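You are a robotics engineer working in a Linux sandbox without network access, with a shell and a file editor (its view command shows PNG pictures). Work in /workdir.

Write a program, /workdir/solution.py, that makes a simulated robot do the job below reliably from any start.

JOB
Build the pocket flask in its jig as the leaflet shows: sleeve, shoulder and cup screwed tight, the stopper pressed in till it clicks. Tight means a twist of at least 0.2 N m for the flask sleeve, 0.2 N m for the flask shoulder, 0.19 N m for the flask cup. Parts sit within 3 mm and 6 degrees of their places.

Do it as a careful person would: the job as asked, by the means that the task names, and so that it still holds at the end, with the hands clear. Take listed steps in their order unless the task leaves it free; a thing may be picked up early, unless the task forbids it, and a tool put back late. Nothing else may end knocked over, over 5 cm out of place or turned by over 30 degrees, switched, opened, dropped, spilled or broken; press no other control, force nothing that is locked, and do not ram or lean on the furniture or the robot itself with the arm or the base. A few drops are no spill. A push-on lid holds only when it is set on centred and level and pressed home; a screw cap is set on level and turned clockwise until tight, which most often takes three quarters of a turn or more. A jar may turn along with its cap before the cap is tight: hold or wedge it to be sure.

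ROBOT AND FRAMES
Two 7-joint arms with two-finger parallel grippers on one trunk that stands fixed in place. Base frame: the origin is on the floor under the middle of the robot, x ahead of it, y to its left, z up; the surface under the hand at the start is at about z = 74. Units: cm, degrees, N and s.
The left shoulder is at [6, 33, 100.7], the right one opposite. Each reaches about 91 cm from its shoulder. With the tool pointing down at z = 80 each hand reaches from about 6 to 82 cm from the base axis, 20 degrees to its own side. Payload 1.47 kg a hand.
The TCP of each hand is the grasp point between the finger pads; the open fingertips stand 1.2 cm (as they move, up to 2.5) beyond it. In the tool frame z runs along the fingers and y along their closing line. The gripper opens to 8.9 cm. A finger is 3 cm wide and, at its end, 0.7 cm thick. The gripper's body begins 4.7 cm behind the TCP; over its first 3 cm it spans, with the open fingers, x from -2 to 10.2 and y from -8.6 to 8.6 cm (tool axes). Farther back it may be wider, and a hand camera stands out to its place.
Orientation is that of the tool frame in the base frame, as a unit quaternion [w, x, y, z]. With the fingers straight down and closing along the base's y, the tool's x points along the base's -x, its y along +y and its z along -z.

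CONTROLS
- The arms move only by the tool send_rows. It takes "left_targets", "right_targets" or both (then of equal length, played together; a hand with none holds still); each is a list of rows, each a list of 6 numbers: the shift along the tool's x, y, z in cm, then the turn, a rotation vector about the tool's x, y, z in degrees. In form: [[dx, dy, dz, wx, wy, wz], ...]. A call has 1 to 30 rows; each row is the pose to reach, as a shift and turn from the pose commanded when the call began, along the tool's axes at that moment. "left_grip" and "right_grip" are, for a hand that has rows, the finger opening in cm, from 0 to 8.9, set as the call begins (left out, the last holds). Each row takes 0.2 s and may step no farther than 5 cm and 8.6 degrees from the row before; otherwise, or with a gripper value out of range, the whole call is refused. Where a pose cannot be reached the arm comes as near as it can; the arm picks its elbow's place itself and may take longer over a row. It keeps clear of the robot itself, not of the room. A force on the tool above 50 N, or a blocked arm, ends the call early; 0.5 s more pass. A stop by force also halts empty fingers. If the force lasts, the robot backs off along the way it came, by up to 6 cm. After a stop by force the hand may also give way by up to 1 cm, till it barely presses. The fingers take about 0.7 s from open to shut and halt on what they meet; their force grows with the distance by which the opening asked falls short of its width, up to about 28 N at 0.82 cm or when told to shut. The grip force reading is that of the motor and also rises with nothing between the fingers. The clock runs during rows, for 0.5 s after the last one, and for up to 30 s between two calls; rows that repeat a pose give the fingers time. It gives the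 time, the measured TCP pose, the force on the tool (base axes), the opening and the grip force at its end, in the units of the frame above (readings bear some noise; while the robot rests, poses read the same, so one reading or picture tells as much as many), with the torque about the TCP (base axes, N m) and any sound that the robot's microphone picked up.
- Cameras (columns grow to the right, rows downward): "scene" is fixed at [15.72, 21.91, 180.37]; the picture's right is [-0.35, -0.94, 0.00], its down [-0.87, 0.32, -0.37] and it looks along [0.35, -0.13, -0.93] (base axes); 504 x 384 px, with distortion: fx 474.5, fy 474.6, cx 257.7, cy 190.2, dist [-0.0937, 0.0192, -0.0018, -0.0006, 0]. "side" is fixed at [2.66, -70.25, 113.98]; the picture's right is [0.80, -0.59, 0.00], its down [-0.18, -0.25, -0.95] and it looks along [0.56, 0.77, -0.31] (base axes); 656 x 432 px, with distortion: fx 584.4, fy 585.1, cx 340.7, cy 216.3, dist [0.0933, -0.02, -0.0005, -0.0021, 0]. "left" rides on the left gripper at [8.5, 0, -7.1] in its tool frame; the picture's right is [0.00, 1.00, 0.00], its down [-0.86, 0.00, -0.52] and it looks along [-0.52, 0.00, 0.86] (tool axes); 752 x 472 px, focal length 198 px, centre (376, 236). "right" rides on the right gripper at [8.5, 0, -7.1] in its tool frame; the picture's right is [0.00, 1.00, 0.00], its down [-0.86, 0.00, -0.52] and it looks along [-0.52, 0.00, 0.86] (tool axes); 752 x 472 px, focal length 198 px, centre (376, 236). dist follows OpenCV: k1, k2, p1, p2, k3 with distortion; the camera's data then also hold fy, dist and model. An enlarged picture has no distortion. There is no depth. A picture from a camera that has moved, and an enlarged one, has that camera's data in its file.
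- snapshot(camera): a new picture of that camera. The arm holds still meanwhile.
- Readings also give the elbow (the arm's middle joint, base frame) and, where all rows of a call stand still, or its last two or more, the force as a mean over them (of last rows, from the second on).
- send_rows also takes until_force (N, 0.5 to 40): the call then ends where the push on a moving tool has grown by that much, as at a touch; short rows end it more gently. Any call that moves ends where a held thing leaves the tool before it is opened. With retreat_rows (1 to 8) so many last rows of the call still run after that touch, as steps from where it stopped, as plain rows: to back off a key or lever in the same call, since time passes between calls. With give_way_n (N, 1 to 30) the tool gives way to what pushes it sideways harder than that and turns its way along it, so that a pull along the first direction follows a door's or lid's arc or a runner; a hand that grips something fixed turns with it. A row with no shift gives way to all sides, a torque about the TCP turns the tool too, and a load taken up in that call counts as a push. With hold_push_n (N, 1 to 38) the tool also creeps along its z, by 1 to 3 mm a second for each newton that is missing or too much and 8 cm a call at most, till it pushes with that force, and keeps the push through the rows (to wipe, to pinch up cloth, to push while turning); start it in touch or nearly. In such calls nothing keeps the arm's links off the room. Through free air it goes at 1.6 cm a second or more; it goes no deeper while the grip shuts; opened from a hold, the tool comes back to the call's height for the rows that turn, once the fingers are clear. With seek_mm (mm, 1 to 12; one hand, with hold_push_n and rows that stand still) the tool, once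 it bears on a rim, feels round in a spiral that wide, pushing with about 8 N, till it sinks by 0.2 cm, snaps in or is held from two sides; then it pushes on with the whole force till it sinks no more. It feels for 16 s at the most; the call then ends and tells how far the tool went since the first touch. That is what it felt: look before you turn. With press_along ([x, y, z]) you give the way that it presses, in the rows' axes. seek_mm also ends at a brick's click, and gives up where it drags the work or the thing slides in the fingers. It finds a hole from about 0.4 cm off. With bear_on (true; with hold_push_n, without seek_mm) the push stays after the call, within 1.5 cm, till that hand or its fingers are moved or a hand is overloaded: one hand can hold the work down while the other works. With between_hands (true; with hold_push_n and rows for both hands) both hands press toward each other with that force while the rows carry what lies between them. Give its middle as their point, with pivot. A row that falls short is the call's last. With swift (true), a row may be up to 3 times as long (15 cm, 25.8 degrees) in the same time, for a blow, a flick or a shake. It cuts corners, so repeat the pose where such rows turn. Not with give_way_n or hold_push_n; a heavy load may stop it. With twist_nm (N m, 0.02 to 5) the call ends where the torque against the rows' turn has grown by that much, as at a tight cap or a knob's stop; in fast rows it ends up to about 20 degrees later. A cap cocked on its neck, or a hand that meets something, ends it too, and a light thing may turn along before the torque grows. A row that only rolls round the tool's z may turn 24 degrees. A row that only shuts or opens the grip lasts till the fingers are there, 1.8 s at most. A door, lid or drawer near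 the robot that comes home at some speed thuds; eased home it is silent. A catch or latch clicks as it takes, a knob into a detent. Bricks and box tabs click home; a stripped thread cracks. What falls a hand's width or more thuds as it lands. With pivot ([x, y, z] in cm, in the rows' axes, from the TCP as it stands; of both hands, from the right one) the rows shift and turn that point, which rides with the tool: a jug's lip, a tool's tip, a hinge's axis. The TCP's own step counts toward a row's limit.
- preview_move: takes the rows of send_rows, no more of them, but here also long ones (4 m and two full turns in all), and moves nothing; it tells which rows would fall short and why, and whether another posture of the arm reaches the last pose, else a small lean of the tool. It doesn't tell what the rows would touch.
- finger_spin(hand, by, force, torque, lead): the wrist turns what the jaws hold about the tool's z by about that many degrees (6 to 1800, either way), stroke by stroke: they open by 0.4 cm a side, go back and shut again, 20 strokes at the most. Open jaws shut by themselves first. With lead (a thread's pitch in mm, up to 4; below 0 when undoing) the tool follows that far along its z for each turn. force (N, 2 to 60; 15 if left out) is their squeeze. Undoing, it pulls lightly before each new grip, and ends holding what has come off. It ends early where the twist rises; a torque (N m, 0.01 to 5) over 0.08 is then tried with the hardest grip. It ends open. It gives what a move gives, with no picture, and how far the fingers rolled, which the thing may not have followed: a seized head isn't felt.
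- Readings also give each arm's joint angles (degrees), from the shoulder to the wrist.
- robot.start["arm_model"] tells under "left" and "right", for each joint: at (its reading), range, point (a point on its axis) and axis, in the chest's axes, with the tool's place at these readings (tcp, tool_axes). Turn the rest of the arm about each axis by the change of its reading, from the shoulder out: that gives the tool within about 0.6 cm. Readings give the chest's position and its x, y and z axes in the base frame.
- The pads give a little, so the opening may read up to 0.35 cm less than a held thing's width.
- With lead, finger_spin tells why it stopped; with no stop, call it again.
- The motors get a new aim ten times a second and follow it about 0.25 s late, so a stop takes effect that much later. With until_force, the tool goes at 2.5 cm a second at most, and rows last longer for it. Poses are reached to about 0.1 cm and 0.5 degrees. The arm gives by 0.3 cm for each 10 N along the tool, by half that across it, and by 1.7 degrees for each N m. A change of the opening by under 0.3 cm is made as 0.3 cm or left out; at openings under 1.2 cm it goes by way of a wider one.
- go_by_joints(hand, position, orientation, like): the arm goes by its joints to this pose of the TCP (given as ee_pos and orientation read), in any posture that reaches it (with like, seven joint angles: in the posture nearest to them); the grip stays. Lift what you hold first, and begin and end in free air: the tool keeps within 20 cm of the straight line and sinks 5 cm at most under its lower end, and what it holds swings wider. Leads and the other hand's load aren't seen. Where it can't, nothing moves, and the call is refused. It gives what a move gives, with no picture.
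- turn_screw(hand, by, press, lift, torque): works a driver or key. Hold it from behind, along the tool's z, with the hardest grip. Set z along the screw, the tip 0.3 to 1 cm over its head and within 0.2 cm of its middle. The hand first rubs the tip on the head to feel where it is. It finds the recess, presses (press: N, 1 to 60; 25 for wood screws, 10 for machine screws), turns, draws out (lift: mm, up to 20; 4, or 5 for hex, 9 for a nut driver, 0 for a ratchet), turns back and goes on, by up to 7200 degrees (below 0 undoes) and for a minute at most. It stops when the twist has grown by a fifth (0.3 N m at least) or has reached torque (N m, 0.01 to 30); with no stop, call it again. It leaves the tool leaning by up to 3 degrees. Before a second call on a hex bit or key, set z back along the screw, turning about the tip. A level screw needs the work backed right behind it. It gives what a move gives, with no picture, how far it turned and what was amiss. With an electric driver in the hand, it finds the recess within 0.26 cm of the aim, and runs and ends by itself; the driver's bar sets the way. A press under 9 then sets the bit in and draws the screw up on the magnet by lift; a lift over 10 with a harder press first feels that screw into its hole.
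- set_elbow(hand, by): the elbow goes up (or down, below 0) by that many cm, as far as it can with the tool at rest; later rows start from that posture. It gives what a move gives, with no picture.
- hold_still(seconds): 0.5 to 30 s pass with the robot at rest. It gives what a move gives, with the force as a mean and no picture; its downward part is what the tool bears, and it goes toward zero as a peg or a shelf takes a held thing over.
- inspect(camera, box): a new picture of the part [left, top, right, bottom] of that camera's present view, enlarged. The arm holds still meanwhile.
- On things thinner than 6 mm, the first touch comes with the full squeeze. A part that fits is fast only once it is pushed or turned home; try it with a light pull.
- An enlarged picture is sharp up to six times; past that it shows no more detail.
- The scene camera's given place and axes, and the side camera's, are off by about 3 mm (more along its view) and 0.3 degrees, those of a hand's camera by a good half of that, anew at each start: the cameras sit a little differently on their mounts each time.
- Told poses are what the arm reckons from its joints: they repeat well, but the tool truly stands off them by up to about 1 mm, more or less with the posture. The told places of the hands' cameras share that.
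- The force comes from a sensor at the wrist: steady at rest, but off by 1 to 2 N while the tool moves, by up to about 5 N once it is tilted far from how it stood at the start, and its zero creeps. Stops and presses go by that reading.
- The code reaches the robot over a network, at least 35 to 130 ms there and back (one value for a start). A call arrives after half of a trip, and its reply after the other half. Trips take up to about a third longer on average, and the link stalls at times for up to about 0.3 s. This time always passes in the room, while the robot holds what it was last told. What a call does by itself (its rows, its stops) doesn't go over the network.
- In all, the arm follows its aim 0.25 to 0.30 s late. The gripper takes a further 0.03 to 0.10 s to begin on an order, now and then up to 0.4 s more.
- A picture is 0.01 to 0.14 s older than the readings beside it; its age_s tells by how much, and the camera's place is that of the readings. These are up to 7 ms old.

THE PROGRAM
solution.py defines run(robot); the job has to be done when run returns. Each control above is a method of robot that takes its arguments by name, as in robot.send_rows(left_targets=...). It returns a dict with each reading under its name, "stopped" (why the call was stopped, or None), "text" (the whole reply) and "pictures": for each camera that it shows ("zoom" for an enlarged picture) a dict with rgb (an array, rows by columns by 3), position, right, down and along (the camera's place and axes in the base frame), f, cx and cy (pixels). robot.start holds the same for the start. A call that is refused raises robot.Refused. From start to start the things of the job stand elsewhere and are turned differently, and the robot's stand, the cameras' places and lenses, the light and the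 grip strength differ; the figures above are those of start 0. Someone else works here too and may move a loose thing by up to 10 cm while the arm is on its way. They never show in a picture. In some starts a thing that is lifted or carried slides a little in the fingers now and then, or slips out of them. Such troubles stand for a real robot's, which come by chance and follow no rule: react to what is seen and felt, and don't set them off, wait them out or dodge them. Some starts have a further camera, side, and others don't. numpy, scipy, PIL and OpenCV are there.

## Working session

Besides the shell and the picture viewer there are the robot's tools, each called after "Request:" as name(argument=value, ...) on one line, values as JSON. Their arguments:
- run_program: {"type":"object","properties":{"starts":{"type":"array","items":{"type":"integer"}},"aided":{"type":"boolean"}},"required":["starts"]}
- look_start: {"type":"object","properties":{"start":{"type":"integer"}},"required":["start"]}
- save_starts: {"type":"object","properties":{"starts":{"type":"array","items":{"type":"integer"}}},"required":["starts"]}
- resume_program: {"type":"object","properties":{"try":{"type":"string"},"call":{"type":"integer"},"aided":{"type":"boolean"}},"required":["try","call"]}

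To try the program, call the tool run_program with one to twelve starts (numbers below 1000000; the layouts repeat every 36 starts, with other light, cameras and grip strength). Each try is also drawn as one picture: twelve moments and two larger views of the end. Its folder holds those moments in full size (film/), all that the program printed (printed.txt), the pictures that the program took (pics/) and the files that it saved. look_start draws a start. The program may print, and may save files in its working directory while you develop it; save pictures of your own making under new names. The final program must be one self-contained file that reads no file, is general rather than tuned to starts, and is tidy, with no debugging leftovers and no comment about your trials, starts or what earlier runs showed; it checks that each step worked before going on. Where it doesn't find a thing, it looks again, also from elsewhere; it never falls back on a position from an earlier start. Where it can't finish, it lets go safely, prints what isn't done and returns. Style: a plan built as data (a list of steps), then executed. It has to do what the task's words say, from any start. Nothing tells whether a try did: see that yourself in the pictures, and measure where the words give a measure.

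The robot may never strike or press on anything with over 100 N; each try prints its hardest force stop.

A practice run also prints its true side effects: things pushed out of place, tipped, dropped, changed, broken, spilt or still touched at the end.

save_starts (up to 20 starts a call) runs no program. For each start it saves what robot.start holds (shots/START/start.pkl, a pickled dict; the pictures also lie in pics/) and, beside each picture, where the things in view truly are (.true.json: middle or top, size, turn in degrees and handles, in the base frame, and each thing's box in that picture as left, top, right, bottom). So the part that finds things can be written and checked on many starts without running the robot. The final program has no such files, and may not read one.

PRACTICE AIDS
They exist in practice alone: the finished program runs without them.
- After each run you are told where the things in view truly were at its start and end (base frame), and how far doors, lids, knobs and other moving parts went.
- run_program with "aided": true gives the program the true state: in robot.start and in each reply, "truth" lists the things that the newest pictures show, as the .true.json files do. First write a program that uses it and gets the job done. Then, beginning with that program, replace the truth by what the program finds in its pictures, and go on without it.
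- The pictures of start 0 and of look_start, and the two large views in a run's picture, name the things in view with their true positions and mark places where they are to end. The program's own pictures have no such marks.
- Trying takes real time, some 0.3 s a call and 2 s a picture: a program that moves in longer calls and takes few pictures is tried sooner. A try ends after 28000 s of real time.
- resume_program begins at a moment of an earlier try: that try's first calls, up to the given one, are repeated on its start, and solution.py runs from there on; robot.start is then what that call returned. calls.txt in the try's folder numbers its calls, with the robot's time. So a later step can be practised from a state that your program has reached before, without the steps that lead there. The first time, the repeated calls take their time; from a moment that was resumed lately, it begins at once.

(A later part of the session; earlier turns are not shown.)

```bash
cd /workdir && cat src/g_ways.py; cat dev/e12.py; cat dev/spy.py dev/hooks.py dev/e8.py
```

```text
# ---------------------------------------------------------------- choosing how to take and set a part

SIGHT = 5.5                 # how far the hand stands aside so that its camera sees what is under it
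NEVER = 100.0               # the cost of a stance that cannot be taken


@cache
def fallen_hold(part, lean):
    """Where the fingertips go on a short part that is to be rolled over, as (ahead, up), and how well they hold there.

    Their pads have to bear on its widest band while their corners keep off the bench, before and after."""
    across, _, along = turn(-lean * Y).T * [[1], [1], [-1]]
    tips = grid((X, 2, 0.05), (Z, 5, 0.05))
    widest = [z for r, z in part.section if r > part.radius - 0.05]
    beyond = tips[:, None] - np.outer(np.linspace(min(widest), max(widest), 9), Z)
    inside = np.min([beyond @ along, 2.5 - beyond @ along, 1.5 - np.abs(beyond @ across)], axis=0)
    corners = tips + np.array([1.5 * across, -1.5 * across])[:, None]
    off_end = corners[..., 2] if abs(lean) < 90 else part.height - corners[..., 2]
    off_side = part.radius - np.sign(lean) * corners[..., 0] + 2 * (part.flat and abs(lean) > 90)
    hold = np.sqrt(np.clip(inside / 0.8, 0, 1)).mean(1) * (np.minimum(off_end, off_side).min(0) > 0.15)
    return tips[hold.argmax(), ::2], hold.max()


@dataclass(eq=False)
class Step:
    part: Shape
    mark: Shape             # what it is centred on
    seat: float             # height of its underside over the bench when it is home
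    hold: float             # height on it at which the fingers take it
    twist: float = 0.0      # it is screwed on this tight
    pressed: bool = False   # it is pressed in till it clicks
    early: float = 0.0      # it is let go, or meets its thread, this far above its seat
    soft: bool = False      # it squashes in the grip and slides out at a touch
    wall: float = 0.0       # it is taken by its wall, so that it stays round; the fingers then stand this far apart
    slack: float = 0.27     # how far above its seat it may seem to be and still count as home
    way_round: float = None  # heading of its x axis, where that matters
    most_lean: float = 30   # with the hand leaning further, its camera would not see enough of it
    fallen: bool = False    # it is short and has to be rolled over

    @property
    def width(self):
        return self.wall or 2 * self.part.radius

    @property
    def offset(self):
        """How far the middle between the fingers lies from the part's axis."""
        return self.part.radius - self.width / 2

    def stance(self, pose, yaw, lean):
        """Where the hand stands to hold the part at this pose; lean is its tilt when the part is upright."""
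        toward_camera = turn(yaw * Z) @ -X
        stance = Stance(np.zeros(3), yaw, wrap(lean + np.degrees(np.arctan2(-pose.axis @ toward_camera, pose.axis[2]))))
        if self.part.long:
            ahead, height, beyond = 0.0, self.hold, 0.8
        elif self.fallen:
            (ahead, height), beyond = fallen_hold(self.part, round(lean))[0], 0.0
        else:
            ahead, height, beyond = 0.0, self.hold + 1.1 * abs(np.sin(np.radians(lean))), 0.0
        tips = pose([0, 0, height]) + ahead * np.cross(pose.axis, stance.pose.R[:, 1])
        return stance.shifted(tips + stance.pose.R @ [0, self.offset, beyond - tip_reach(self.width)])

    def leans(self, pose):
        """The leans with which the part may be taken from this pose."""
        if pose.axis[2] > 0.7:
            return [lean for lean in (0, 8, -8, 15, -15, 22, -22, 30) if lean <= self.most_lean]
        if self.part.long:
            return [sign * lean for sign in (1, -1) for lean in range(45, 121, 10)]
        if lies(pose):
            return [-89, -75, -62, -41, -34, 48, 55, 62, 75, 89]
        return [180, 165, 155, 147, 140, -135, -125, -116]


@dataclass
class Way:
    """One way to carry a part from where it is to a goal."""
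    cost: float
    step: Step = None
    arm: Arm = None
    lean: float = 0.0
    pick_yaw: float = 0.0
    put_yaw: float = 0.0
    goal: Pose = None


def yaws_for(pose, lean, level=0.7):
    """The yaws at which the fingers close across the part's axis; all, if that stands at least so level."""
    return np.array([heading(pose.axis) + 180 * (lean > 0)]) if abs(pose.axis[2]) < level else np.arange(0, 360, 10.0)


def aside(stance, shift=SIGHT):
    """The stance, moved so that the camera is nearer to being over where the fingers were."""
    return stance.shifted(turn(stance.yaw * Z) @ X * shift)


def stance_costs(bench, arm, stances, opening, skip, lift):
    """What it costs to work at each of these stances and to rise from it by lift."""
    strain = np.array([max(arm.strain(Stance(stance.p + rise * Z, stance.yaw, share * stance.tilt))
                           for rise, share in [(0, 1), (lift, 1)] + [(lift, 0.5)] * int(abs(stance.tilt) > 45))
                       if bench.within(arm, stance) and -70 < stance.tilt < 86 else 1 for stance in stances])
    costs, able = np.full(len(stances), NEVER), [stances[k] for k in np.flatnonzero(strain < 1)]
    if able:
        room = bench.room([stance.pose for stance in able], hand_balls(opening), skip)
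        failures = np.array([sum(np.linalg.norm(stance.p - other.p) < 2 and abs(wrap(stance.yaw - other.yaw, 180)) < 25
                                 for other in bench.shunned) for stance in able])
        costs[strain < 1] = 6 * np.maximum(1.3 - room, 0) ** 2 + 2 * failures + NEVER * (room < 0.05)
    return costs + 2 * strain ** 2


def pick_costs(bench, arm, step, pose, lean):
    """The yaws at which the part may be taken from this pose, and what each costs."""
    yaws = yaws_for(pose, lean)
    picks = [step.stance(pose, yaw, lean) for yaw in yaws]
    costs = stance_costs(bench, arm, picks, step.width + 1.6, bench.stack if bench.on_jig(step.part) else [step.part], 5)
    costs += [8 * abs(pick.pose.R[:, 1] @ pose.axis) + 0.01 * np.linalg.norm(pose.p - arm.shoulder) for pick in picks]
    if step.fallen:
        costs += np.interp(fallen_hold(step.part, lean)[1], [0.1, 0.2, 0.6], [20, 2, 0])
    if step.way_round is not None:
        costs += NEVER * (np.abs(wrap(yaws - heading(pose.R[:, 0]), 180)) > 35)
    return yaws, costs


def choose_way(bench, arms, step, goals, skip=(), lift=5.0):
    """The best way to bring the part to one of the goals; it costs NEVER if there is none."""
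    pose, best = bench.things[step.part], Way(NEVER)
    rate = 0.08 if bench.stands(step.part) else 0.02    # the cost of a degree of tilt
    for arm, lean in product(arms, step.leans(pose)):
        yaws, first = pick_costs(bench, arm, step, pose, lean)
        first += [rate * abs(step.stance(pose, yaw, lean).tilt) for yaw in yaws]
        ends = [(yaw, goal) for goal in goals for yaw in yaws_for(goal, lean, level=0.99)]
        if first.min() >= best.cost or not ends:
            continue
        puts = [step.stance(goal, yaw, lean) for yaw, goal in ends]
        second = stance_costs(bench, arm, puts, step.width + 1, [step.part, *skip], lift) + [rate * abs(put.tilt) for put in puts]
        turned = wrap(np.array([put.yaw for put in puts]) - yaws[:, None])
        costs = first[:, None] + second + 0.002 * np.abs(turned)
        if step.way_round is not None:
            costs += NEVER * (np.abs(wrap(turned + heading(pose.R[:, 0]) - step.way_round)) > 5)
        i, j = np.unravel_index(costs.argmin(), costs.shape)
        if costs[i, j] < best.cost:
            best = Way(costs[i, j], step, arm, lean, yaws[i], *ends[j])
    return best


def way_home(bench, arms, step):
    goal = Pose(bench.things[JIG]([0, 0, step.seat]))
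    return choose_way(bench, arms, step, [goal], bench.stack, bench.top + 1.7 - goal.p[2])


def easiest(bench, arms, stances, opening, skip=(), extra=0.0):
    """The cost, the arm and the stance that are the least trouble."""
    costs = np.array([stance_costs(bench, arm, stances, opening, skip, 0) + extra for arm in arms])
    i, j = np.unravel_index(costs.argmin(), costs.shape)
    return costs[i, j], arms[i], stances[j]


def easiest_view(bench, arms, point, side=None):
    """The same for a look at a point from above, with the camera toward the given side of it."""
    views = list(product(range(0, 360, 15), (0, -15, -30, 20), (7, 11), (0, SIGHT, -SIGHT)))
    extra = np.array([abs(tilt) / 15 + (above - 7) / 4 + abs(shift) / 3
                      + (side is not None and (wrap(yaw + 180 - heading(side)) / 20) ** 2)
                      for yaw, tilt, above, shift in views])
    stances = [aside(Stance(point + above * Z, yaw, tilt), shift) for yaw, tilt, above, shift in views]
    return easiest(bench, arms, stances, 8.9, extra=np.minimum(extra, NEVER / 2))


def free_spots(bench, arms, part, here, radius, count=5):
    """A few bare places near here, within easy reach, where a part may be put that takes up this radius."""
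    jig = bench.things[JIG].p
    places = jig + grid((X, 19, 2), (Y, 42, 2))
    free = np.min([shape.distance(pose.inverse(places + Z)) for shape, pose in bench.things.items() if shape is not part]
                  + [bench.from_plates(places[None])[0], np.linalg.norm(places - jig, axis=1) - 11,
                     bench.wall - 10 - places[:, 1]], axis=0)
    reach = np.min([np.linalg.norm((places - arm.shoulder)[:, :2], axis=1) for arm in arms], axis=0)
    cost = (np.maximum(radius + 3 - free, 0) + 0.03 * np.linalg.norm(places - here, axis=1)
            + 0.3 * np.maximum(np.abs(reach - 50) - 7, 0) + NEVER * (free < radius + 0.7))
    spots = []
    for k in np.argsort(cost):
        if len(spots) < count and all(np.linalg.norm(places[k] - spot) > 7 for spot in spots):
            spots.append(places[k])
    return spots


def way_to_right(bench, arms, step):
    """A way to stand a part up on the bench, or to let it go so that it topples upright, else to bring it nearer to that."""
    part, pose, best = step.part, bench.things[step.part], Way(NEVER)
    # each stage: what is added to the cost, the part's tilt, the height it is let go at, the leans it is taken with next
    if part.long:
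        stages = [(0, 0, 0, ()), (3, 90, 0, (55,))]
    elif lies(pose):
        stages = [(0, 0, 0, ()), (1.5, 24, 0, ()), (12, part.lying, 0, (75,))]
    elif part.flat:
        stages = [(0, 67, 1.0, ()), (1, 67, 2.0, ()), (2, 67, 2.9, ()), (12, 180, 0, (140,))]
    else:
        stages = [(0, part.lying, 0, (75,)), (12, 180, 0, (147, -125))]
    for extra, tilt, height, leans in stages:
        if best.cost < extra + 2:
            break
        goals = []
        for spot in free_spots(bench, arms, part, part.spot(pose), np.hypot(part.radius, part.height / 2 * bool(tilt)), 12):
            arm = min(arms, key=lambda arm: np.linalg.norm(arm.shoulder - spot))
            for swing in [55] if part.long or tilt % 180 == 0 else range(0, 360, 15):
                goal = resting(part, spot + height * Z, heading(spot - arm.shoulder) - swing * arm.sign, tilt)
                if min([pick_costs(bench, arm, step, goal, lean)[1].min() for lean in leans], default=0) < 4:
                    goals.append(goal)
        for hold in part.height * np.array([0.5, 0.2, 0.8]) if part.long and tilt else [step.hold]:
            way = choose_way(bench, arms, replace(step, hold=hold), goals)
            best = min(best, replace(way, cost=way.cost + extra + 0.1 * abs(hold - part.height / 2)), key=lambda way: way.cost)
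    return best


def spots_beside(bench, arms, part, margin=0.0):
    """Poses on the bench to which a part that stands may be moved."""
    pose = bench.things[part]
    return [Pose(spot, upright(pose)) for spot in free_spots(bench, arms, part, pose.p, part.radius + margin)]


def way_in_time(bench, arms, step, before):
    """The way home as it will be once the steps before are done, or a way to move the part now if that is easier."""
    later = bench.having({done.part: Pose(bench.things[JIG]([0, 0, done.seat])) for done in before})
    home = replace(way_home(later, arms, step), arm=None)
    if home.cost < 4:
        return home
    way = choose_way(bench, arms, step, [goal for goal in spots_beside(bench, arms, step.part)
                                         if way_home(later.having({step.part: goal}), arms, step).cost < 4])
    return way if way.cost + 2 < home.cost else home


def in_the_way(bench, part, steps, plan_way):
    """The step of the neighbour without which plan_way(bench) would be much easier, or None."""
    middle = part.middle(bench.things[part])
    costs = [(plan_way(bench.without(step.part)).cost, step) for step in steps
             if step.part is not part and bench.stands(step.part)
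             and step.part.distance(bench.things[step.part].inverse(middle)) < 10]
    cost, step = min(costs, key=lambda entry: entry[0], default=(NEVER, None))
    return step if cost + 4 < plan_way(bench).cost else None


def way_back(bench, arm, step, pose):
    """A way to set a part that is held at this pose down on the bench, upright, lying or on its head as it is."""
    part, now, ways = step.part, arm.stance, []
    lean = now.tilt - step.stance(pose, now.yaw, 0).tilt
    for spot in free_spots(bench, [arm], part, pose.p, np.hypot(part.radius, part.height / 2 * lies(pose))):
        goal = resting(part, spot, heading(pose.axis), part.lying if lies(pose) else 180 * (pose.axis[2] < 0))
        cost, _, stance = easiest(bench, [arm], [step.stance(goal, yaw, lean) for yaw in yaws_for(goal, lean)], step.width + 1.2)
        ways.append(Way(cost, step, arm, lean, now.yaw, stance.yaw, goal))
    return min(ways, key=lambda way: way.cost)


_read=read_bench
def read_bench(pics,known,wanted):
    keep('survey%03d'%_spy[0].n,pics,dict(_spy[0].truth)); bs=_read(pics,known,wanted); b=bs[0]; J=b.things[JIG].p
    log('SURVEY',J[:2],'wall %.1f rack %.1f leaflet %.1f'%(b.wall-J[1],b.rack-J[1],b.leaflet-J[0]),wanted.name,*[wanted.middle(x.things[wanted]).round(1) for x in bs])
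    log('   ',*['%s%s%s'%(S.name.split()[-1][:5],S.middle(p).round(1),'' if p.axis[2]>.7 else p.axis.round(1)) for S,p in b.things.items() if S in PARTS and S not in known])
    return bs
_run=run
def run(robot):
    _spy[0]=Spy(robot); _run(_spy[0]); log('END')
# practice only: lets parts go on the way, to exercise the recovery
_S=dict(rng=None,due=None,done=set(),b=None)
_pick=Builder.pick
def pick(s,way):
    _pick(s,way); part=way.step.part; _S['b']=s
    if _S['rng'] is None: _S['rng']=np.random.default_rng(int(abs(s.robot.start['left_ee_pos'][0])*1000)+7)
    r=_S['rng']; _S['due']=None
    if part not in _S['done'] and not way.step.fallen:
        _S['done'].add(part)
        if r.random()<(.25 if part.long else .45): _S['due']=r.uniform(.2,3.2)
Builder.pick=pick
_send=Arm.send
def send(a,poses,grip=None,**o):
    s=_S['b']
    if _S['due'] is None or s.holder is not a or grip is not None or 'hold_push_n' in o or o.get('until_force',5)!=5:
        _S['due']=None
        return _send(a,poses,grip,**o)
    k=int(_S['due']/.2)
    if k>=len(poses)-2: _S['due']=max(_S['due']-.2*len(poses),0); return _send(a,poses,grip,**o)
    _S['due']=None; w=a.opening; step=s.load
    if k>2: _send(a,poses[:k-2],None,**o)
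    k=max(k-2,0); _send(a,poses[k:k+4],step.width+1.0); s.note('SLIP',step.part.name,(a.pose@s.grasp).p.round(1))
    _send(a,[a.aim]*4,w if step.soft else step.width-.9)
    if step.soft: return _send(a,poses[k+4:] or poses[-1:],None,**o)
    return 'injected: the held thing left the tool'
Arm.send=send
_recover=Builder.recover
def recover(s,step):
    try: _recover(s,step)
    finally:
        t=s.robot.truth.get(step.part.name if step.part is not LINER else 'slim glass liner')
        if t: s.note('WHERE',step.part.name,t['centre'],'tilt',t['tilt'])
Builder.recover=recover
import pickle, time
np.set_printoptions(precision=3,suppress=True,linewidth=220)
def log(*a):
    with open('log.txt','a') as f: print(*a,file=f)
class Spy:
    def __init__(s,robot):
        s._r=robot; s.Refused=robot.Refused; s.start=robot.start; s.n=0; s.k=0; s.truth={}
        s._keep('start',{},robot.start)
    def _keep(s,name,k,r):
        d={a:b for a,b in r.items() if a!='pictures'}
        d['pictures']={c:{a:b for a,b in p.items() if a!='rgb'} for c,p in r.get('pictures',{}).items()}
        for t in r.get('truth') or []: s.truth[t['name']]=t
        with open('trace.pkl','ab') as f: pickle.dump((s.n,name,k,d),f)
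    def __getattr__(s,name):
        def call(**k):
            r=getattr(s._r,name)(**k); s.n+=1; s._keep(name,k,r); return r
        return call
from PIL import Image
_refine=refine; _kept=[0]; _spy=[None]
def refine(pictures,shape,pose,slides,pivots=(),others=(),reach=0.14):
    f=_refine(pictures,shape,pose,slides,pivots,others,reach)
    import sys; who=sys._getframe(1).f_code.co_name
    if _spy[0] is not None and who!='_quiet' and not who.startswith(('find','<','survey','verify','closely')):
        pic=pictures[0]; _kept[0]+=1; nm='k%03d_%03d_%s_%s'%(_kept[0],_spy[0].n,shape.name.replace(' ','_').replace("'",''),who)
        log('    fit',nm,'moved',f.pose.p-pose.p,'tilt %.1f yaw %.1f match %.2f'%(angle_between(f.pose.axis,pose.axis),heading(f.pose.R[:,0]),f.match))
        N=[(a.name,b.p,b.R) for a,b in [(shape,f.pose)]+list(others)]
        pickle.dump((pic.rgb if not getattr(pic,'_saved',None) else pic._saved,{k:(v if k!='tool' else (v.p,v.R)) for k,v in pic.__dict__.items() if k not in('rgb','_slopes')},N),open(nm+'.pkl','wb'))
        if not getattr(pic,'_saved',None): pic._saved=nm+'.pkl'
    return f
def _note(s,*a): log(' [%d %.0fs]'%(s.robot.n,max(x.reading['time_s'] for x in s.arms)),*a)
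Builder.note=_note
def _peek(s,step,tag):
    if not s.robot.truth: return
    S=step.part; c=s.jig([0,0,step.seat+S.height/2]); rad=max(4,S.height/2+2)
    sc=s.robot.start['pictures'].get('side')
    if sc is None: s.robot.snapshot(camera='scene')
    else:
        d=c-sc['position']; z=d@sc['along']; x=d@sc['right']/z; y=d@sc['down']/z; r2=x*x+y*y; k=1+sc['dist'][0]*r2+sc['dist'][1]*r2*r2
        u=sc['cx']+sc['f']*x*k; v=sc['cy']+sc['f']*y*k; hh=max(36,sc['f']*rad/z); W,H=sc['rgb'].shape[1::-1]; hw=hh*W/H
        u=np.clip(u,hw,W-hw); v=np.clip(v,hh,H-hh)
        z=s.robot.inspect(camera='side',box=[int(u-hw),int(v-hh),int(u+hw),int(v+hh)])['pictures']['zoom']
        Image.fromarray(z['rgb']).save('side_%03d_%s_%s.png'%(s.robot.n,S.name.split()[-1],tag))
    t=s.robot.truth[S.name if S is not LINER else 'slim glass liner']
    s.note('TRUTH',tag,S.name,t['centre'],t['yaw'],'tilt',t['tilt'],t['foot_top_z'])
Builder.peek=_peek
def tpose(S,t):
    c=np.array(t['centre'])
    if S is RING: return Pose(np.r_[c[:2]+[0,1.05],75.95],turn(t['yaw']*Z))
    if t['tilt']>45:
        R=turn((t['yaw']+90*(S is LINER))*Z)@turn(90*Y); return Pose(np.r_[c[:2],74+S.radius]-R[:,2]*S.height/2,R)
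    return Pose(np.r_[c[:2],t['foot_top_z'][0]],turn((t['yaw']+30*(S is FOOT))*Z))
def true_bench(T,J=None):
    T['glass liner']=T['slim glass liner']
    if J is None: J=np.r_[np.array(T['carrying ring']['centre'][:2])+[-6.05,24.6],74]
    th={JIG:Pose(J),STAND:Pose(J+[5,16.3,0])}
    for st in PLAN: th[st.part]=tpose(st.part,T[st.part.name])
    m=np.ones(CELLS.shape[:2],np.uint8); d=CELLS-J
    for x0,x1,y0,y1 in((-5.7,5.7,-5.7,5.7),(1,9,12.3,20.3),(2,10,-30,-12),(-95,-24,-95,95)): m[(d[...,0]>x0)&(d[...,0]<x1)&(d[...,1]>y0)&(d[...,1]<y1)]=0
    f=(ndimage.distance_transform_edt(m)*CELL).astype(np.float32)
    return Bench(th,J[1]+54,J[1]-49,J[0]+21,f)
def keep(name,pics,extra=None):
    pickle.dump(([{k:(v if k!='tool' else (v.p,v.R)) for k,v in p.__dict__.items() if k!='_slopes'} for p in pics],extra),open(name+'.pkl','wb'))
_read=read_bench
def read_bench(pics,known,wanted):
    keep('survey%03d'%_spy[0].n,pics,dict(_spy[0].truth)); bs=_read(pics,known,wanted); b=bs[0]; J=b.things[JIG].p
    log('SURVEY',J[:2],'wall %.1f rack %.1f leaflet %.1f'%(b.wall-J[1],b.rack-J[1],b.leaflet-J[0]),wanted.name,*[wanted.middle(x.things[wanted]).round(1) for x in bs])
    log('   ',*['%s%s%s'%(S.name.split()[-1][:5],S.middle(p).round(1),'' if p.axis[2]>.7 else p.axis.round(1)) for S,p in b.things.items() if S in PARTS and S not in known])
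    return bs
_run=run
def run(robot):
    _spy[0]=Spy(robot); _run(_spy[0]); log('END')
```

```bash
cd /workdir/runs/029_start191 && ls -la | head -30; tail -5 printed.txt; tail -3 calls.txt; cat log.txt | tail; free -g; nproc; cd ../029_start183; ls; cat printed.txt | tail -3; tail -2 calls.txt
```

```text
total 14004
drwxr-xr-x  4 agent agent     4096 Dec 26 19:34 .
drwxr-xr-x 92 agent agent     4096 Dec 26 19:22 ..
-rw-r--r--  1 agent agent      649 Jan  1  1970 calls.txt
drwxr-xr-x  2 agent agent     4096 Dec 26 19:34 film
-rw-r--r--  1 agent agent  1287596 Jan  1  1970 film.png
drwxr-xr-x  2 agent agent     4096 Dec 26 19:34 pics
-rw-r--r--  1 agent agent        0 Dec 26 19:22 printed.txt
-rw-r--r--  1 agent agent   100625 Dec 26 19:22 solution.py
-rw-r--r--  1 agent agent 12786185 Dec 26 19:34 survey033.pkl
-rw-r--r--  1 agent agent   132935 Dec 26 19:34 trace.pkl
31 54.6 s snapshot
32 57.0 s send_rows
33 57.7 s snapshot
               total        used        free      shared  buff/cache   available
Mem:               3           0           2           0           0           3
Swap:              0           0           0
2
pics
printed.txt
solution.py
survey032.pkl
trace.pklcat: log.txt: No such file or directory
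tail: cannot open 'calls.txt' for reading: No such file or directory
```

```bash
cd /workdir/runs/029_start182 && grep -v "^    fit" log.txt | cut -c1-230 | head -90
```

```text
SURVEY [66.6 -6.2] wall 53.8 rack -49.2 leaflet 22.2 flask foot [53.6  4.6 75.6] [ 72.6 -53.6  76.9] [80.2 45.8 76.9] [75.2 45.8 76.9] [90.  45.8 76.9]
    ring[69.2  3.6 74.6] beake[ 58.  -18.8  75.3] liner[ 50.6 -11.8  80.2] cushi[52.6 15.2 75.1] cup[ 63.  -27.8  76. ] sleev[76.6 20.8 76.9][-0.8  0.6  0. ] shoul[ 70.8 -15.2  76. ] seal[ 49.8 -16.8  74.4] ring[ 72.8 -29.8  76.2]
 [40 75s] loose glass liner [ 50.507 -11.571  80.25 ] [0. 0. 1.] 0.67
 [43 89s] loose flask foot [53.594  4.59  75.6  ] [0. 0. 1.] 0.93
 [57 180s] way flask foot left [  1.931  -8.    270.    280.   ] [66.407 -6.047 75.2  ]
 [60 188s] loose flask foot [53.506  4.645 75.6  ] [0. 0. 1.] 0.95
 [63 195s] grip 5.76 27.6 [-0.05 -0.04 -0.05]
 [66 200s] SLIP flask foot [ 66.1 -10.6  78.7]
 [67 203s] TROUBLE flask foot injected: the held thing left the tool
 [73 226s] check [0.308 0.298 0.101] 2.0 0.0 0.18
 [76 242s] check [-0.233 -0.252 -0.022] 2.1 -0.0 0.17
SURVEY [66.407 -6.047] wall 53.6 rack -49.2 leaflet 22.0 flask foot [ 59.4 -11.6  75.6] [81.6 45.6 76.9] [ 72.6 -52.8  76.9] [75.4 45.6 76.9] [87.  45.6 76.9]
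    ring[69.2  3.8 74.6] beake[ 57.2 -18.8  75.3] liner[ 50.6 -11.6  80.2] cushi[52.6 15.2 75.1] sleev[76.8 21.  76.9][-0.8  0.6  0. ] shoul[ 71.2 -15.4  76. ] cup[ 63.  -27.6  76. ] ring[ 72.6 -29.6  76.2] stopp[ 52.  -26.   75.3
 [111 339s] loose glass liner [ 50.394 -11.586  80.25 ] [0. 0. 1.] 0.7
 [115 357s] loose flask foot [57.282 -9.729 76.442] [-0.031  0.547 -0.837] 0.51
 [119 380s] loose flask foot [56.447 -9.684 76.354] [-0.069  0.065  0.996] 0.47
 [123 394s] loose flask foot [80.535 46.956 76.679] [-0.002 -0.666 -0.746] 0.55
 [125 399s] loose flask foot [80.11  47.958 75.805] [-0.003 -0.666 -0.746] 0.55
 [129 417s] loose flask foot [ 71.947 -55.707  76.372] [-0.99  -0.002  0.139] 0.48
 [132 433s] loose flask foot [ 73.359 -55.162  77.316] [ 0.009 -0.996  0.09 ] 0.4
 [136 453s] loose flask foot [77.786 47.186 76.57 ] [-0.003 -0.702 -0.712] 0.56
 [136 453s] WHERE flask foot [56.5, -9.2, 75.6] tilt 0
 [136 453s] TROUBLE flask foot it cannot be stood up
SURVEY [66.407 -6.047] wall 53.6 rack -49.2 leaflet 22.0 flask foot [56.6 -9.2 75.6] [73.4 45.6 76.9] [ 72.  -53.   76.9] [62.2 45.6 76.9] [78.4 45.6 76.9]
    ring[69.2  3.8 74.6] beake[ 57.  -18.8  75.3] liner[ 50.6 -11.6  80.2] cushi[52.4 15.  75.1] cup[ 63.  -27.8  76. ] shoul[ 71.2 -15.4  76. ] sleev[76.6 20.8 76.9][-0.8  0.6  0. ] ring[ 72.6 -29.6  76.2] stopp[ 52.  -26.   75.3
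 [173 575s] loose glass liner [ 50.395 -11.591  80.25 ] [0. 0. 1.] 0.75
 [176 582s] loose flask foot [56.483 -9.08  75.302] [0.085 0.012 0.996] 0.6
 [176 582s] WHERE flask foot [56.5, -9.2, 75.6] tilt 0
 [176 582s] way flask foot right [  3.51  -8.   200.   170.  ] [66.407 -6.047 75.2  ]
 [180 603s] loose flask foot [56.546 -9.095 75.444] [-0.041  0.003  0.999] 0.61
 [183 614s] grip 5.8 28.1 [0.17 0.42 0.04]
 [190 629s] put [ 0.035 -0.076  1.718] [ 0.  -1.2 -1.2]
 [191 631s] firm [ 0.045 -0.116  1.126] [ 0.07 -3.53  2.19]
 [194 635s] check [ 0.088 -0.02   0.005] 0.2 -0.0 0.91
 [195 635s] TRUTH after flask foot [66.5, -6.0, 76.8] -31.0 tilt 0 [75.2, 78.4]
 [195 635s] way foot spring right [  4.611  22.    180.    160.   ] [66.407 -6.047 76.8  ]
 [198 644s] loose foot spring [ 85.698 -33.696  74.8  ] [0. 0. 1.] 0.93
 [201 649s] grip 1.08 0.1 [0.05 0.57 2.41]
 [202 651s] TROUBLE foot spring the fingers do not hold it as meant
SURVEY [66.407 -6.047] wall 53.6 rack -49.0 leaflet 22.0 foot spring [ 86.  -34.2  74.8] [ 68.6 -29.6  75. ] [67.4 10.  75. ] [ 55.2 -17.   75. ] [ 58.6 -16.6  75. ]
    ring[69.2  3.8 74.6] liner[ 50.6 -11.6  80.2] beake[ 57.2 -19.   75.3] cushi[52.6 15.2 75.1] cup[ 62.8 -27.6  76. ] shoul[ 71.2 -15.4  76. ] sleev[76.8 21.  76.9][-0.8  0.6  0. ] ring[ 72.6 -29.6  76.2] seal[ 49.6 -16.8  74.4]
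 [237 738s] loose glass liner [ 50.406 -11.6    80.25 ] [0. 0. 1.] 0.73
 [242 762s] loose foot spring [ 85.65 -34.25  74.8 ] [0. 0. 1.] 0.74
 [242 762s] WHERE foot spring [85.8, -34.3, 74.8] tilt 0
 [242 762s] way foot spring right [  5.612  22.    150.    150.   ] [66.407 -6.047 76.8  ]
 [245 772s] loose foot spring [ 85.846 -34.229  74.8  ] [0. 0. 1.] 0.91
 [248 777s] grip 1.04 0.2 [0.17 0.06 1.69]
 [249 779s] TROUBLE foot spring the fingers do not hold it as meant
SURVEY [66.407 -6.047] wall 53.6 rack -49.2 leaflet 22.0 foot spring [ 86.  -34.8  74.8] [ 68.6 -29.4  75. ] [67.4 10.  75. ] [ 55.6 -16.6  75. ] [71.   6.4 75. ]
    ring[69.2  3.8 74.6] beake[ 57.2 -18.8  75.3] liner[ 50.6 -11.6  80.2] cushi[52.6 15.2 75.1] sleev[76.8 21.  76.9][-0.8  0.6  0. ] shoul[ 71.2 -15.4  76. ] cup[ 63.  -27.8  76. ] ring[ 72.6 -29.6  76.2] stopp[ 52.  -26.   75.3
 [287 871s] loose glass liner [ 50.397 -11.57   80.25 ] [0. 0. 1.] 0.73
 [292 895s] loose foot spring [ 85.75 -34.7   74.8 ] [0. 0. 1.] 0.73
 [292 895s] WHERE foot spring [85.8, -34.8, 74.8] tilt 0
 [292 895s] way foot spring right [  5.742  30.    210.    260.   ] [66.407 -6.047 76.8  ]
 [296 909s] loose foot spring [ 85.859 -34.666  74.8  ] [0. 0. 1.] 0.91
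 [299 914s] grip 1.08 0.0 [0.34 0.37 1.36]
 [300 916s] TROUBLE foot spring the fingers do not hold it as meant
SURVEY [66.407 -6.047] wall 53.6 rack -49.2 leaflet 22.0 foot spring [67.6  9.6 75. ] [ 68.6 -29.6  75. ] [87.   0.6 75. ] [ 86.4 -34.6  74.8] [61.2 -5.6 75. ]
    ring[69.2  3.8 74.6] beake[ 57.  -18.8  75.3] liner[ 50.6 -11.6  80.2] cushi[52.4 15.2 75.1] cup[ 62.8 -27.8  76. ] shoul[ 71.2 -15.4  76. ] sleev[76.6 20.8 76.9][-0.8  0.6  0. ] stopp[ 52.  -26.   75.3] ring[ 72.6 -29.6  76.2
 [337 1009s] loose glass liner [ 50.406 -11.596  80.25 ] [0. 0. 1.] 0.74
 [340 1018s] loose foot spring [68.1   7.35 74.8 ] [0. 0. 1.] 0.22
 [343 1029s] loose foot spring [69.95  7.55 74.98] [-0.669 -0.743  0.   ] 0.26
 [350 1058s] loose foot spring [ 70.55 -27.35  74.98] [ 0.809 -0.588  0.   ] 0.24
 [353 1068s] loose foot spring [ 70.65 -31.6   74.98] [-0.777 -0.629  0.   ] 0.21
 [357 1086s] loose foot spring [89.25 -0.75 74.98] [ 0.988 -0.156  0.   ] 0.38
 [360 1090s] loose foot spring [89.3  -0.9  74.98] [ 0.999 -0.052  0.   ] 0.39
 [366 1118s] loose foot spring [ 86.1 -34.7  74.8] [0. 0. 1.] 0.72
 [366 1118s] WHERE foot spring [86.2, -34.7, 74.8] tilt 0
 [366 1118s] way foot spring right [  6.809  22.    180.    160.   ] [66.407 -6.047 76.8  ]
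 [370 1131s] loose foot spring [ 86.257 -34.615  74.8  ] [0. 0. 1.] 0.9
 [373 1136s] grip 1.04 0.0 [-0.13  0.31  2.9 ]
 [374 1138s] TROUBLE foot spring the fingers do not hold it as meant
SURVEY [66.407 -6.047] wall 53.6 rack -49.2 leaflet 22.0 foot spring [ 68.6 -29.4  75. ] [ 87.  -35.   74.8] [67.4 10.2 75. ] [ 55.4 -16.8  75. ] [61.2 -5.8 75. ]
    ring[69.2  3.8 74.6] beake[ 57.  -19.   75.3] liner[ 50.6 -11.6  80.2] cushi[52.4 15.4 75.1] cup[ 62.8 -27.6  76. ] sleev[76.8 21.  76.9][-0.8  0.6  0. ] shoul[ 71.2 -15.4  76. ] ring[ 72.6 -29.6  76.2] seal[ 49.6 -16.8  74.4]
 [411 1228s] loose glass liner [ 50.389 -11.576  80.25 ] [0. 0. 1.] 0.7
 [416 1249s] loose foot spring [ 70.95 -29.25  74.8 ] [0. 0. 1.] 0.23
 [419 1260s] loose foot spring [ 70.65 -31.4   74.98] [0.743 0.669 0.   ] 0.24
 [422 1265s] loose foot spring [ 86.75 -34.95  74.8 ] [0. 0. 1.] 0.74
 [422 1265s] WHERE foot spring [86.8, -35.1, 74.8] tilt 0
 [422 1265s] way foot spring right [  9.425  22.    180.    160.   ] [66.407 -6.047 76.8  ]
 [426 1279s] loose foot spring [ 86.838 -35.03   74.8  ] [0. 0. 1.] 0.9
 [429 1284s] grip 2.0 23.4 [ 0.81  0.6  -0.43]
 [432 1290s] SLIP foot spring [ 74.1 -19.4  80. ]
 [433 1291s] TROUBLE foot spring injected: the held thing left the tool
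 [436 1300s] check [ 0.074 -0.015  0.059] 0.5 -0.0 0.53
 [439 1312s] check [-0.356  0.21  -0.788] 44.9 9.7 0.62
SURVEY [66.407 -6.047] wall 53.6 rack -49.0 leaflet 22.0 foot spring [ 80.8 -31.2  75. ] [ 68.6 -29.4  75. ] [67.4 10.2 75. ] [ 58.6 -16.6  75. ] [ 54.8 -17.4  75. ]
    ring[69.2  3.8 74.6] beake[ 57.2 -19.   75.3] liner[ 50.6 -11.6  80.2] cushi[52.6 15.2 75.1] shoul[ 71.2 -15.4  76. ] sleev[76.8 21.  76.9][-0.8  0.6  0. ] cup[ 63.  -27.8  76. ] ring[ 72.6 -29.6  76.2] stopp[ 52.  -26.   75.3
 [476 1404s] loose glass liner [ 50.375 -11.575  80.25 ] [0. 0. 1.] 0.73
 [480 1422s] loose foot spring [ 81.2  -31.    74.98] [ 0.105 -0.995  0.   ] 0.6
```

```bash
cd /workdir/runs/029_start182 && grep -v "^    " log.txt | cut -c1-200 | tail -n +83 | head -30; echo ======; cd ../029_start196; grep -v "^    " log.txt | cut -c1-170 | grep -n "way neck seal" | head -1; grep -v "^    " log.txt | cut -c1-170 | awk '/way neck seal/{f=1} f' | head -70
```

```text
 [480 1422s] WHERE foot spring [81.0, -31.1, 75.0] tilt 90
 [480 1422s] TROUBLE foot spring it cannot be stood up
SURVEY [66.407 -6.047] wall 53.6 rack -49.2 leaflet 22.0 foot spring [67.6  9.8 75. ] [ 80.6 -31.   75. ] [87.   0.6 75. ] [ 68.6 -29.4  75. ] [61.2 -5.8 75. ]
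 [520 1525s] loose glass liner [ 50.395 -11.597  80.25 ] [0. 0. 1.] 0.73
 [523 1533s] loose foot spring [68.2   7.75 74.8 ] [0. 0. 1.] 0.18
 [526 1545s] loose foot spring [70.05  7.85 74.98] [-0.777 -0.629  0.   ] 0.22
 [532 1570s] loose foot spring [ 81.05 -31.    74.98] [-0.052  0.999  0.   ] 0.56
 [532 1570s] WHERE foot spring [81.0, -31.1, 75.0] tilt 90
 [532 1570s] TROUBLE foot spring it cannot be stood up
SURVEY [66.407 -6.047] wall 53.6 rack -49.0 leaflet 22.0 foot spring [ 80.6 -31.2  75. ] [67.4 10.  75. ] [ 68.6 -29.6  75. ] [ 58.  -16.4  75. ] [61.2 -5.6 75. ]
 [568 1660s] loose glass liner [ 50.405 -11.572  80.25 ] [0. 0. 1.] 0.74
 [572 1678s] loose foot spring [ 81.15 -31.    74.98] [-0.105  0.995  0.   ] 0.55
 [572 1678s] WHERE foot spring [81.0, -31.1, 75.0] tilt 90
 [572 1678s] TROUBLE foot spring it cannot be stood up
SURVEY [66.407 -6.047] wall 53.6 rack -49.0 leaflet 22.0 foot spring [ 80.6 -31.2  75. ] [ 68.6 -29.6  75. ] [67.4 10.  75. ] [ 55.6 -16.6  75. ] [61.2 -5.6 75. ]
 [608 1767s] loose glass liner [ 50.363 -11.576  80.25 ] [0. 0. 1.] 0.69
 [612 1786s] loose foot spring [ 81.1  -31.    74.98] [-0.156  0.988  0.   ] 0.57
 [612 1786s] WHERE foot spring [81.0, -31.1, 75.0] tilt 90
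 [612 1786s] TROUBLE foot spring it cannot be stood up
SURVEY [66.407 -6.047] wall 53.6 rack -49.2 leaflet 22.0 foot spring [67.6  9.6 75. ] [ 68.6 -29.4  75. ] [ 80.6 -31.2  75. ] [61.2 -5.4 75. ] [86.8  0.8 75. ]
 [650 1878s] loose glass liner [ 50.38  -11.598  80.25 ] [0. 0. 1.] 0.69
 [653 1888s] loose foot spring [68.25  7.3  74.8 ] [0. 0. 1.] 0.22
 [656 1898s] loose foot spring [70.    8.55 74.98] [0.839 0.545 0.   ] 0.22
 [663 1926s] loose foot spring [ 70.95 -28.8   74.8 ] [0. 0. 1.] 0.26
 [666 1937s] loose foot spring [ 71.05 -31.85  74.98] [-0.669 -0.743  0.   ] 0.24
 [668 1944s] loose foot spring [ 81.05 -30.95  74.98] [ 0.259 -0.966  0.   ] 0.58
 [668 1944s] WHERE foot spring [81.0, -31.1, 75.0] tilt 90
 [668 1944s] TROUBLE foot spring it cannot be stood up
END
======
57: [237 678s] way neck seal left [  0.601   0.    130.    130.   ] [66.466  8.995 90.75 ]
 [237 678s] way neck seal left [  0.601   0.    130.    130.   ] [66.466  8.995 90.75 ]
 [240 690s] loose neck seal [53.63  38.147 74.45 ] [0. 0. 1.] 0.95
 [243 696s] grip 2.4 3.0 [-0.26 -0.54  0.15]
 [248 703s] SLIP neck seal [66.6  9.  93. ]
 [251 708s] put [ 0.225 -0.107 17.389] [-0.11 -0.63 -1.57]
 [255 714s] check [ 0.465 -1.234  1.   ] 35.6 4.4 0.57
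 [257 722s] check [-0.25  -0.314 -0.468] 1.5 -0.0 0.53
 [259 733s] check [ 0.049 -0.274  0.055] 1.3 0.0 0.5
 [260 733s] TRUTH after neck seal [32.2, 50.1, 0.4] 83.0 tilt 180 [0.0, 0.9]
 [260 733s] TROUBLE neck seal it does not show on the jig
 [263 745s] check [-0.072 -0.033 -0.027] 0.7 -0.0 0.49
 [265 755s] check [-0.263 -0.074  0.013] 1.9 0.0 0.47
SURVEY [66.466  8.995] wall 53.6 rack -49.2 leaflet 22.3 neck seal [61.2  9.4 75.8] [68.6 -8.4 75.8] [61.2  5.4 75.8] [ 68.6 -17.4  75.8] [ 68.6 -12.8  75.8]
 [300 840s] loose neck seal [61.2   9.4  74.45] [0. 0. 1.] 0.0
 [303 851s] loose neck seal [60.185  8.359 76.674] [ 0.98  -0.     0.201] 0.65
 [303 851s] WHERE neck seal [32.2, 50.1, 0.4] tilt 180
 [303 851s] TROUBLE neck seal it cannot be stood up
SURVEY [66.466  8.995] wall 53.6 rack -49.2 leaflet 22.1 neck seal [61.2  9.8 75.8] [61.2  5.4 75.8] [68.6 -9.4 75.8] [88.4  0.2 75.8] [ 68.6 -17.6  75.8]
 [336 933s] loose neck seal [61.2   9.8  74.45] [0. 0. 1.] 0.0
 [339 944s] loose neck seal [60.861 10.486 74.218] [0.927 0.    0.376] 0.67
 [339 944s] WHERE neck seal [32.2, 50.1, 0.4] tilt 180
 [339 944s] TROUBLE neck seal it cannot be stood up
SURVEY [66.466  8.995] wall 53.8 rack -49.2 leaflet 22.3 neck seal [61.   9.  75.8] [68.6 -6.2 75.8] [88.4  0.2 75.8] [87.6  6.8 75.8] [88.4 -6.8 75.8]
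 [373 1026s] loose neck seal [61.    9.   74.45] [0. 0. 1.] 0.0
 [376 1037s] loose neck seal [60.211  8.401 76.602] [ 0.978 -0.001  0.207] 0.62
 [376 1037s] WHERE neck seal [32.2, 50.1, 0.4] tilt 180
 [376 1037s] TROUBLE neck seal it cannot be stood up
SURVEY [66.466  8.995] wall 53.8 rack -49.2 leaflet 22.3 neck seal [61.2  9.4 75.8] [61.2  5.4 75.8] [68.6 -6.2 75.8] [ 68.6 -17.4  75.8] [67.6 23.8 75.8]
 [410 1120s] loose neck seal [61.2   9.4  74.45] [0. 0. 1.] 0.0
 [413 1131s] loose neck seal [60.127  8.364 77.028] [ 0.98  -0.     0.199] 0.63
 [413 1131s] WHERE neck seal [32.2, 50.1, 0.4] tilt 180
 [413 1131s] TROUBLE neck seal it cannot be stood up
SURVEY [66.466  8.995] wall 53.6 rack -49.2 leaflet 22.1 neck seal [61.2  9.8 75.8] [61.2  5.4 75.8] [68.6 -9.2 75.8] [88.4  0.2 75.8] [68.6 -5.  75.8]
 [445 1212s] loose neck seal [61.2   9.8  74.45] [0. 0. 1.] 0.0
 [448 1223s] loose neck seal [60.838 10.327 76.572] [-0.926 -0.001 -0.377] 0.65
 [448 1223s] WHERE neck seal [32.2, 50.1, 0.4] tilt 180
 [448 1223s] way neck seal right [  5.191  89.      0.045 310.439] [52.585  0.856 74.752]
 [452 1245s] loose neck seal [60.102 11.536 76.375] [-0.665 -0.039 -0.745] 0.58
 [454 1253s] TROUBLE neck seal the fingers met something beside it
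SURVEY [66.466  8.995] wall 53.6 rack -49.2 leaflet 22.3 neck seal [61.2  9.4 75.8] [61.2  5.4 75.8] [88.4  0.  75.8] [68.6 -6.2 75.8] [87.6  7.  75.8]
 [491 1347s] loose neck seal [61.2   9.4  74.45] [0. 0. 1.] 0.0
 [494 1359s] loose neck seal [60.153  8.219 76.937] [0.98 0.   0.2 ] 0.64
 [494 1359s] WHERE neck seal [32.2, 50.1, 0.4] tilt 180
 [494 1359s] TROUBLE neck seal it cannot be stood up
SURVEY [66.466  8.995] wall 53.8 rack -49.0 leaflet 22.3 neck seal [61.2  9.6 75.8] [61.2  5.6 75.8] [68.6 -7.8 75.8] [67.6 24.  75.8] [ 68.6 -17.6  75.8]
 [529 1446s] loose neck seal [61.2   9.6  74.45] [0. 0. 1.] 0.0
 [532 1456s] loose neck seal [60.267  8.723 76.425] [ 0.98 -0.    0.2 ] 0.64
 [532 1456s] WHERE neck seal [32.2, 50.1, 0.4] tilt 180
 [532 1456s] TROUBLE neck seal it cannot be stood up
SURVEY [66.466  8.995] wall 53.8 rack -49.2 leaflet 22.3 neck seal [61.2  9.8 75.8] [61.2  5.4 75.8] [68.6 -9.6 75.8] [88.4  0.2 75.8] [68.6 -5.  75.8]
 [567 1540s] loose neck seal [61.2   9.8  74.45] [0. 0. 1.] 0.0
 [570 1551s] loose neck seal [60.01   8.693 76.274] [0.927 0.    0.375] 0.68
 [570 1551s] WHERE neck seal [32.2, 50.1, 0.4] tilt 180
 [570 1551s] way neck seal right [ 18.061 -89.      0.006  -4.013] [52.017 17.027 75.85 ]
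 [574 1574s] loose neck seal [59.963 10.627 75.416] [0.707 0.003 0.707] 0.78
 [577 1585s] grip 2.28 0.0 [-0.7   1.65 -0.11]
 [589 1618s] loose neck seal [52.059 18.87  75.453] [0.566 0.516 0.643] 0.0
 [593 1638s] loose neck seal [49.224 16.24  75.815] [-0.684  0.357 -0.636] 0.21
 [593 1638s] TROUBLE neck seal the neck seal does not show where it was looked for
SURVEY [66.466  8.995] wall 53.8 rack -49.2 leaflet 22.1 neck seal [61.   9.  75.8] [88.4  0.2 75.8] [87.6  7.  75.8] [68.2 -7.6 75.8] [88.4 -7.6 75.8]
 [628 1722s] loose neck seal [61.    9.   74.45] [0. 0. 1.] 0.0
 [631 1733s] loose neck seal [60.141  8.362 76.778] [ 0.977 -0.     0.212] 0.65
 [631 1733s] WHERE neck seal [32.2, 50.1, 0.4] tilt 180
 [631 1733s] TROUBLE neck seal it cannot be stood up
END
```

```bash
cd /workdir/runs/029_start200; grep -v "^    " log.txt | cut -c1-170 | awk '/way flask stopper/{f=1} f' | head -42; echo =====; cd ../029_start207;  grep -v "^    " log.txt | cut -c1-170 | awk '/way neck seal/{f=1} f' | head -40
```

```text
 [572 1633s] way flask stopper right [ 0.592  0.    80.    80.   ] [61.473 -1.002 92.9  ]
 [575 1645s] loose flask stopper [ 56.223 -17.083  75.3  ] [0. 0. 1.] 0.9
 [578 1650s] grip 3.12 27.8 [ 0.55 -0.42  0.6 ]
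 [581 1656s] SLIP flask stopper [58.8 -8.  96.5]
 [582 1657s] TROUBLE flask stopper injected: the held thing left the tool
 [584 1665s] check [0.421 1.508 0.9  ] 6.0 0.0 0.57
 [586 1674s] check [ 0.214 -0.562  0.183] 5.4 0.1 0.38
SURVEY [61.473 -1.002] wall 54.0 rack -48.8 leaflet 19.1 flask stopper [ 76.  -60.8  75.6] [ 58.6 -52.4  75.6] [ 54.8 -53.8  75.6] [ 50.6 -52.4  75.6] [ 46.8 -53.6  75.6]
 [623 1759s] loose flask stopper [ 58.201 -51.672  75.6  ] [1. 0. 0.] 0.35
 [626 1770s] loose flask stopper [ 58.181 -52.309  75.6  ] [0.999 0.033 0.   ] 0.36
 [629 1779s] loose flask stopper [ 50.187 -51.362  75.6  ] [ 1.    -0.008  0.   ] 0.37
 [632 1789s] loose flask stopper [ 51.296 -51.582  75.6  ] [-1.     0.019  0.   ] 0.4
 [632 1789s] WHERE flask stopper [43.1, -12.1, 75.3] tilt 180
 [632 1789s] TROUBLE flask stopper the flask stopper does not show where it was looked for
SURVEY [61.473 -1.002] wall 54.0 rack -48.8 leaflet 19.1 flask stopper [ 58.8 -52.2  75.6] [ 51.  -52.4  75.6] [ 55.  -53.6  75.6] [ 44.4 -51.8  75.6] [ 76.6 -61.   75.6]
 [668 1868s] loose flask stopper [ 59.347 -52.302  75.6  ] [-0.999  0.033  0.   ] 0.41
 [671 1876s] loose flask stopper [ 58.238 -52.217  75.6  ] [ 1.    -0.026  0.   ] 0.37
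 [674 1885s] loose flask stopper [ 51.327 -51.511  75.6  ] [-1.     0.017  0.   ] 0.32
 [677 1895s] loose flask stopper [ 51.335 -51.705  75.6  ] [-1.     0.017  0.   ] 0.4
 [680 1902s] loose flask stopper [ 46.185 -53.338  74.68 ] [0.991 0.009 0.13 ] 0.36
 [683 1909s] loose flask stopper [ 46.019 -52.579  76.217] [0.995 0.008 0.099] 0.48
 [683 1909s] WHERE flask stopper [43.1, -12.1, 75.3] tilt 180
 [683 1909s] TROUBLE flask stopper the flask stopper does not show where it was looked for
SURVEY [61.473 -1.002] wall 54.0 rack -48.8 leaflet 19.1 flask stopper [ 76.2 -60.8  75.6] [ 58.6 -52.4  75.6] [ 51.  -52.4  75.6] [ 54.8 -53.6  75.6] [ 47.2 -53.6  75.6]
 [721 1994s] loose flask stopper [ 58.187 -51.262  75.6  ] [ 1.    -0.005  0.   ] 0.37
 [724 2003s] loose flask stopper [ 58.201 -51.856  75.6  ] [ 1.    -0.003  0.   ] 0.33
 [727 2014s] loose flask stopper [ 51.31  -51.662  75.6  ] [-1.     0.009  0.   ] 0.4
 [730 2024s] loose flask stopper [ 51.327 -51.504  75.6  ] [-1.    0.01  0.  ] 0.42
 [730 2024s] WHERE flask stopper [43.1, -12.1, 75.3] tilt 180
 [730 2024s] TROUBLE flask stopper the flask stopper does not show where it was looked for
SURVEY [61.473 -1.002] wall 54.0 rack -48.8 leaflet 19.1 flask stopper [ 50.6 -52.4  75.6] [ 58.6 -52.4  75.6] [ 54.8 -53.8  75.6] [ 46.8 -53.6  75.6] [ 76.2 -60.8  75.6]
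 [766 2104s] loose flask stopper [ 51.289 -51.685  75.6  ] [-1.     0.013  0.   ] 0.4
 [769 2114s] loose flask stopper [ 50.19  -51.592  75.6  ] [ 1.    -0.012  0.   ] 0.37
 [772 2123s] loose flask stopper [ 58.206 -51.837  75.6  ] [ 1.    -0.026  0.   ] 0.36
 [775 2133s] loose flask stopper [ 58.23 -51.91  75.6 ] [ 1.    -0.022  0.   ] 0.38
 [775 2133s] WHERE flask stopper [43.1, -12.1, 75.3] tilt 180
 [775 2133s] TROUBLE flask stopper the flask stopper does not show where it was looked for
SURVEY [61.473 -1.002] wall 54.0 rack -48.8 leaflet 18.9 flask stopper [ 50.8 -52.4  75.6] [ 58.8 -52.4  75.6] [ 44.4 -51.8  75.6] [ 55.  -53.6  75.6] [ 76.6 -61.   75.6]
 [812 2214s] loose flask stopper [ 51.315 -51.662  75.6  ] [-1.     0.011  0.   ] 0.4
 [815 2223s] loose flask stopper [ 51.297 -51.621  75.6  ] [-1.     0.007  0.   ] 0.41
 [818 2233s] loose flask stopper [ 58.221 -51.802  75.6  ] [ 1.    -0.006  0.   ] 0.35
 [821 2242s] loose flask stopper [ 58.201 -51.347  75.6  ] [ 1.    -0.009  0.   ] 0.34
=====
 [195 578s] way neck seal left [  4.171 -22.    180.    240.   ] [61.433 -1.012 90.75 ]
 [198 595s] loose neck seal [39.402  1.762 74.45 ] [0. 0. 1.] 0.98
 [201 600s] grip 2.39 1.8 [0.56 0.16 4.46]
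 [202 602s] TROUBLE neck seal stopped in row 3 (left hand): the held thing left the tool; the commanded pose is now the measured one
SURVEY [61.433 -1.012] wall 53.6 rack -49.0 leaflet 22.4 neck seal [40.   2.4 75.8] [61.   4.  75.8] [ 70.4 -48.4  75.8] [ 84.2 -10.2  75.8] [ 66.4 -48.4  75.8]
 [242 702s] loose neck seal [38.378  1.986 74.45 ] [0. 0. 1.] 0.81
 [242 702s] WHERE neck seal [38.5, 2.0, 74.4] tilt 0
 [242 702s] way neck seal right [  8.718  30.      0.    300.   ] [61.433 -1.012 90.75 ]
 [246 728s] loose neck seal [38.454  2.047 74.45 ] [0. 0. 1.] 0.98
 [249 733s] grip 2.35 0.9 [ 1.15 -0.06  1.13]
 [256 747s] put [ 0.038 -0.078 17.868] [ 0.2  0.5 -0.2]
 [260 753s] check [ 0.155 -0.257  0.748] 1.7 -0.0 0.58
 [262 761s] check [ 0.244 -0.469  0.211] 26.3 2.9 0.92
 [263 761s] TRUTH after neck seal [61.7, -1.5, 91.4] 178.0 tilt 27 [89.8, 92.9]
 [263 761s] TROUBLE neck seal it sits askew
 [263 761s] WHERE neck seal [61.7, -1.5, 91.4] tilt 27
 [289 821s] check [ 0.398 -0.755  0.352] 45.2 5.9 0.78
 [290 821s] TRUTH after neck seal [61.8, -1.6, 91.4] -175.0 tilt 41 [89.4, 93.4]
 [290 821s] TROUBLE neck seal it sits askew
 [290 821s] WHERE neck seal [61.8, -1.6, 91.4] tilt 41
 [315 876s] check [ 0.302 -0.735  0.135] 40.7 3.2 0.73
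 [316 876s] TRUTH after neck seal [61.8, -1.7, 91.3] -174.0 tilt 47 [89.2, 93.4]
 [316 876s] TROUBLE neck seal it sits askew
 [316 876s] WHERE neck seal [61.8, -1.7, 91.3] tilt 47
 [341 930s] check [ 0.247 -0.764  0.106] 41.7 3.7 0.74
 [342 930s] TRUTH after neck seal [61.8, -1.7, 91.2] -173.0 tilt 49 [89.1, 93.3]
 [342 930s] TROUBLE neck seal it sits askew
 [342 930s] WHERE neck seal [61.8, -1.7, 91.2] tilt 49
 [367 984s] check [ 0.268 -0.765  0.095] 42.4 3.7 0.71
 [368 984s] TRUTH after neck seal [61.7, -1.7, 91.3] -172.0 tilt 49 [89.1, 93.4]
 [368 984s] TROUBLE neck seal it sits askew
 [368 984s] WHERE neck seal [61.7, -1.7, 91.3] tilt 49
 [393 1037s] check [ 0.249 -0.801  0.121] 42.3 4.0 0.71
 [394 1037s] TRUTH after neck seal [61.7, -1.7, 91.3] -171.0 tilt 50 [89.1, 93.4]
 [394 1037s] TROUBLE neck seal it sits askew
 [394 1037s] WHERE neck seal [61.7, -1.7, 91.3] tilt 50
 [419 1091s] check [ 0.263 -0.791  0.091] 42.6 3.9 0.7
 [420 1091s] TRUTH after neck seal [61.7, -1.7, 91.2] -171.0 tilt 50 [89.1, 93.4]
 [420 1091s] TROUBLE neck seal it sits askew
 [420 1091s] WHERE neck seal [61.7, -1.7, 91.2] tilt 50
```

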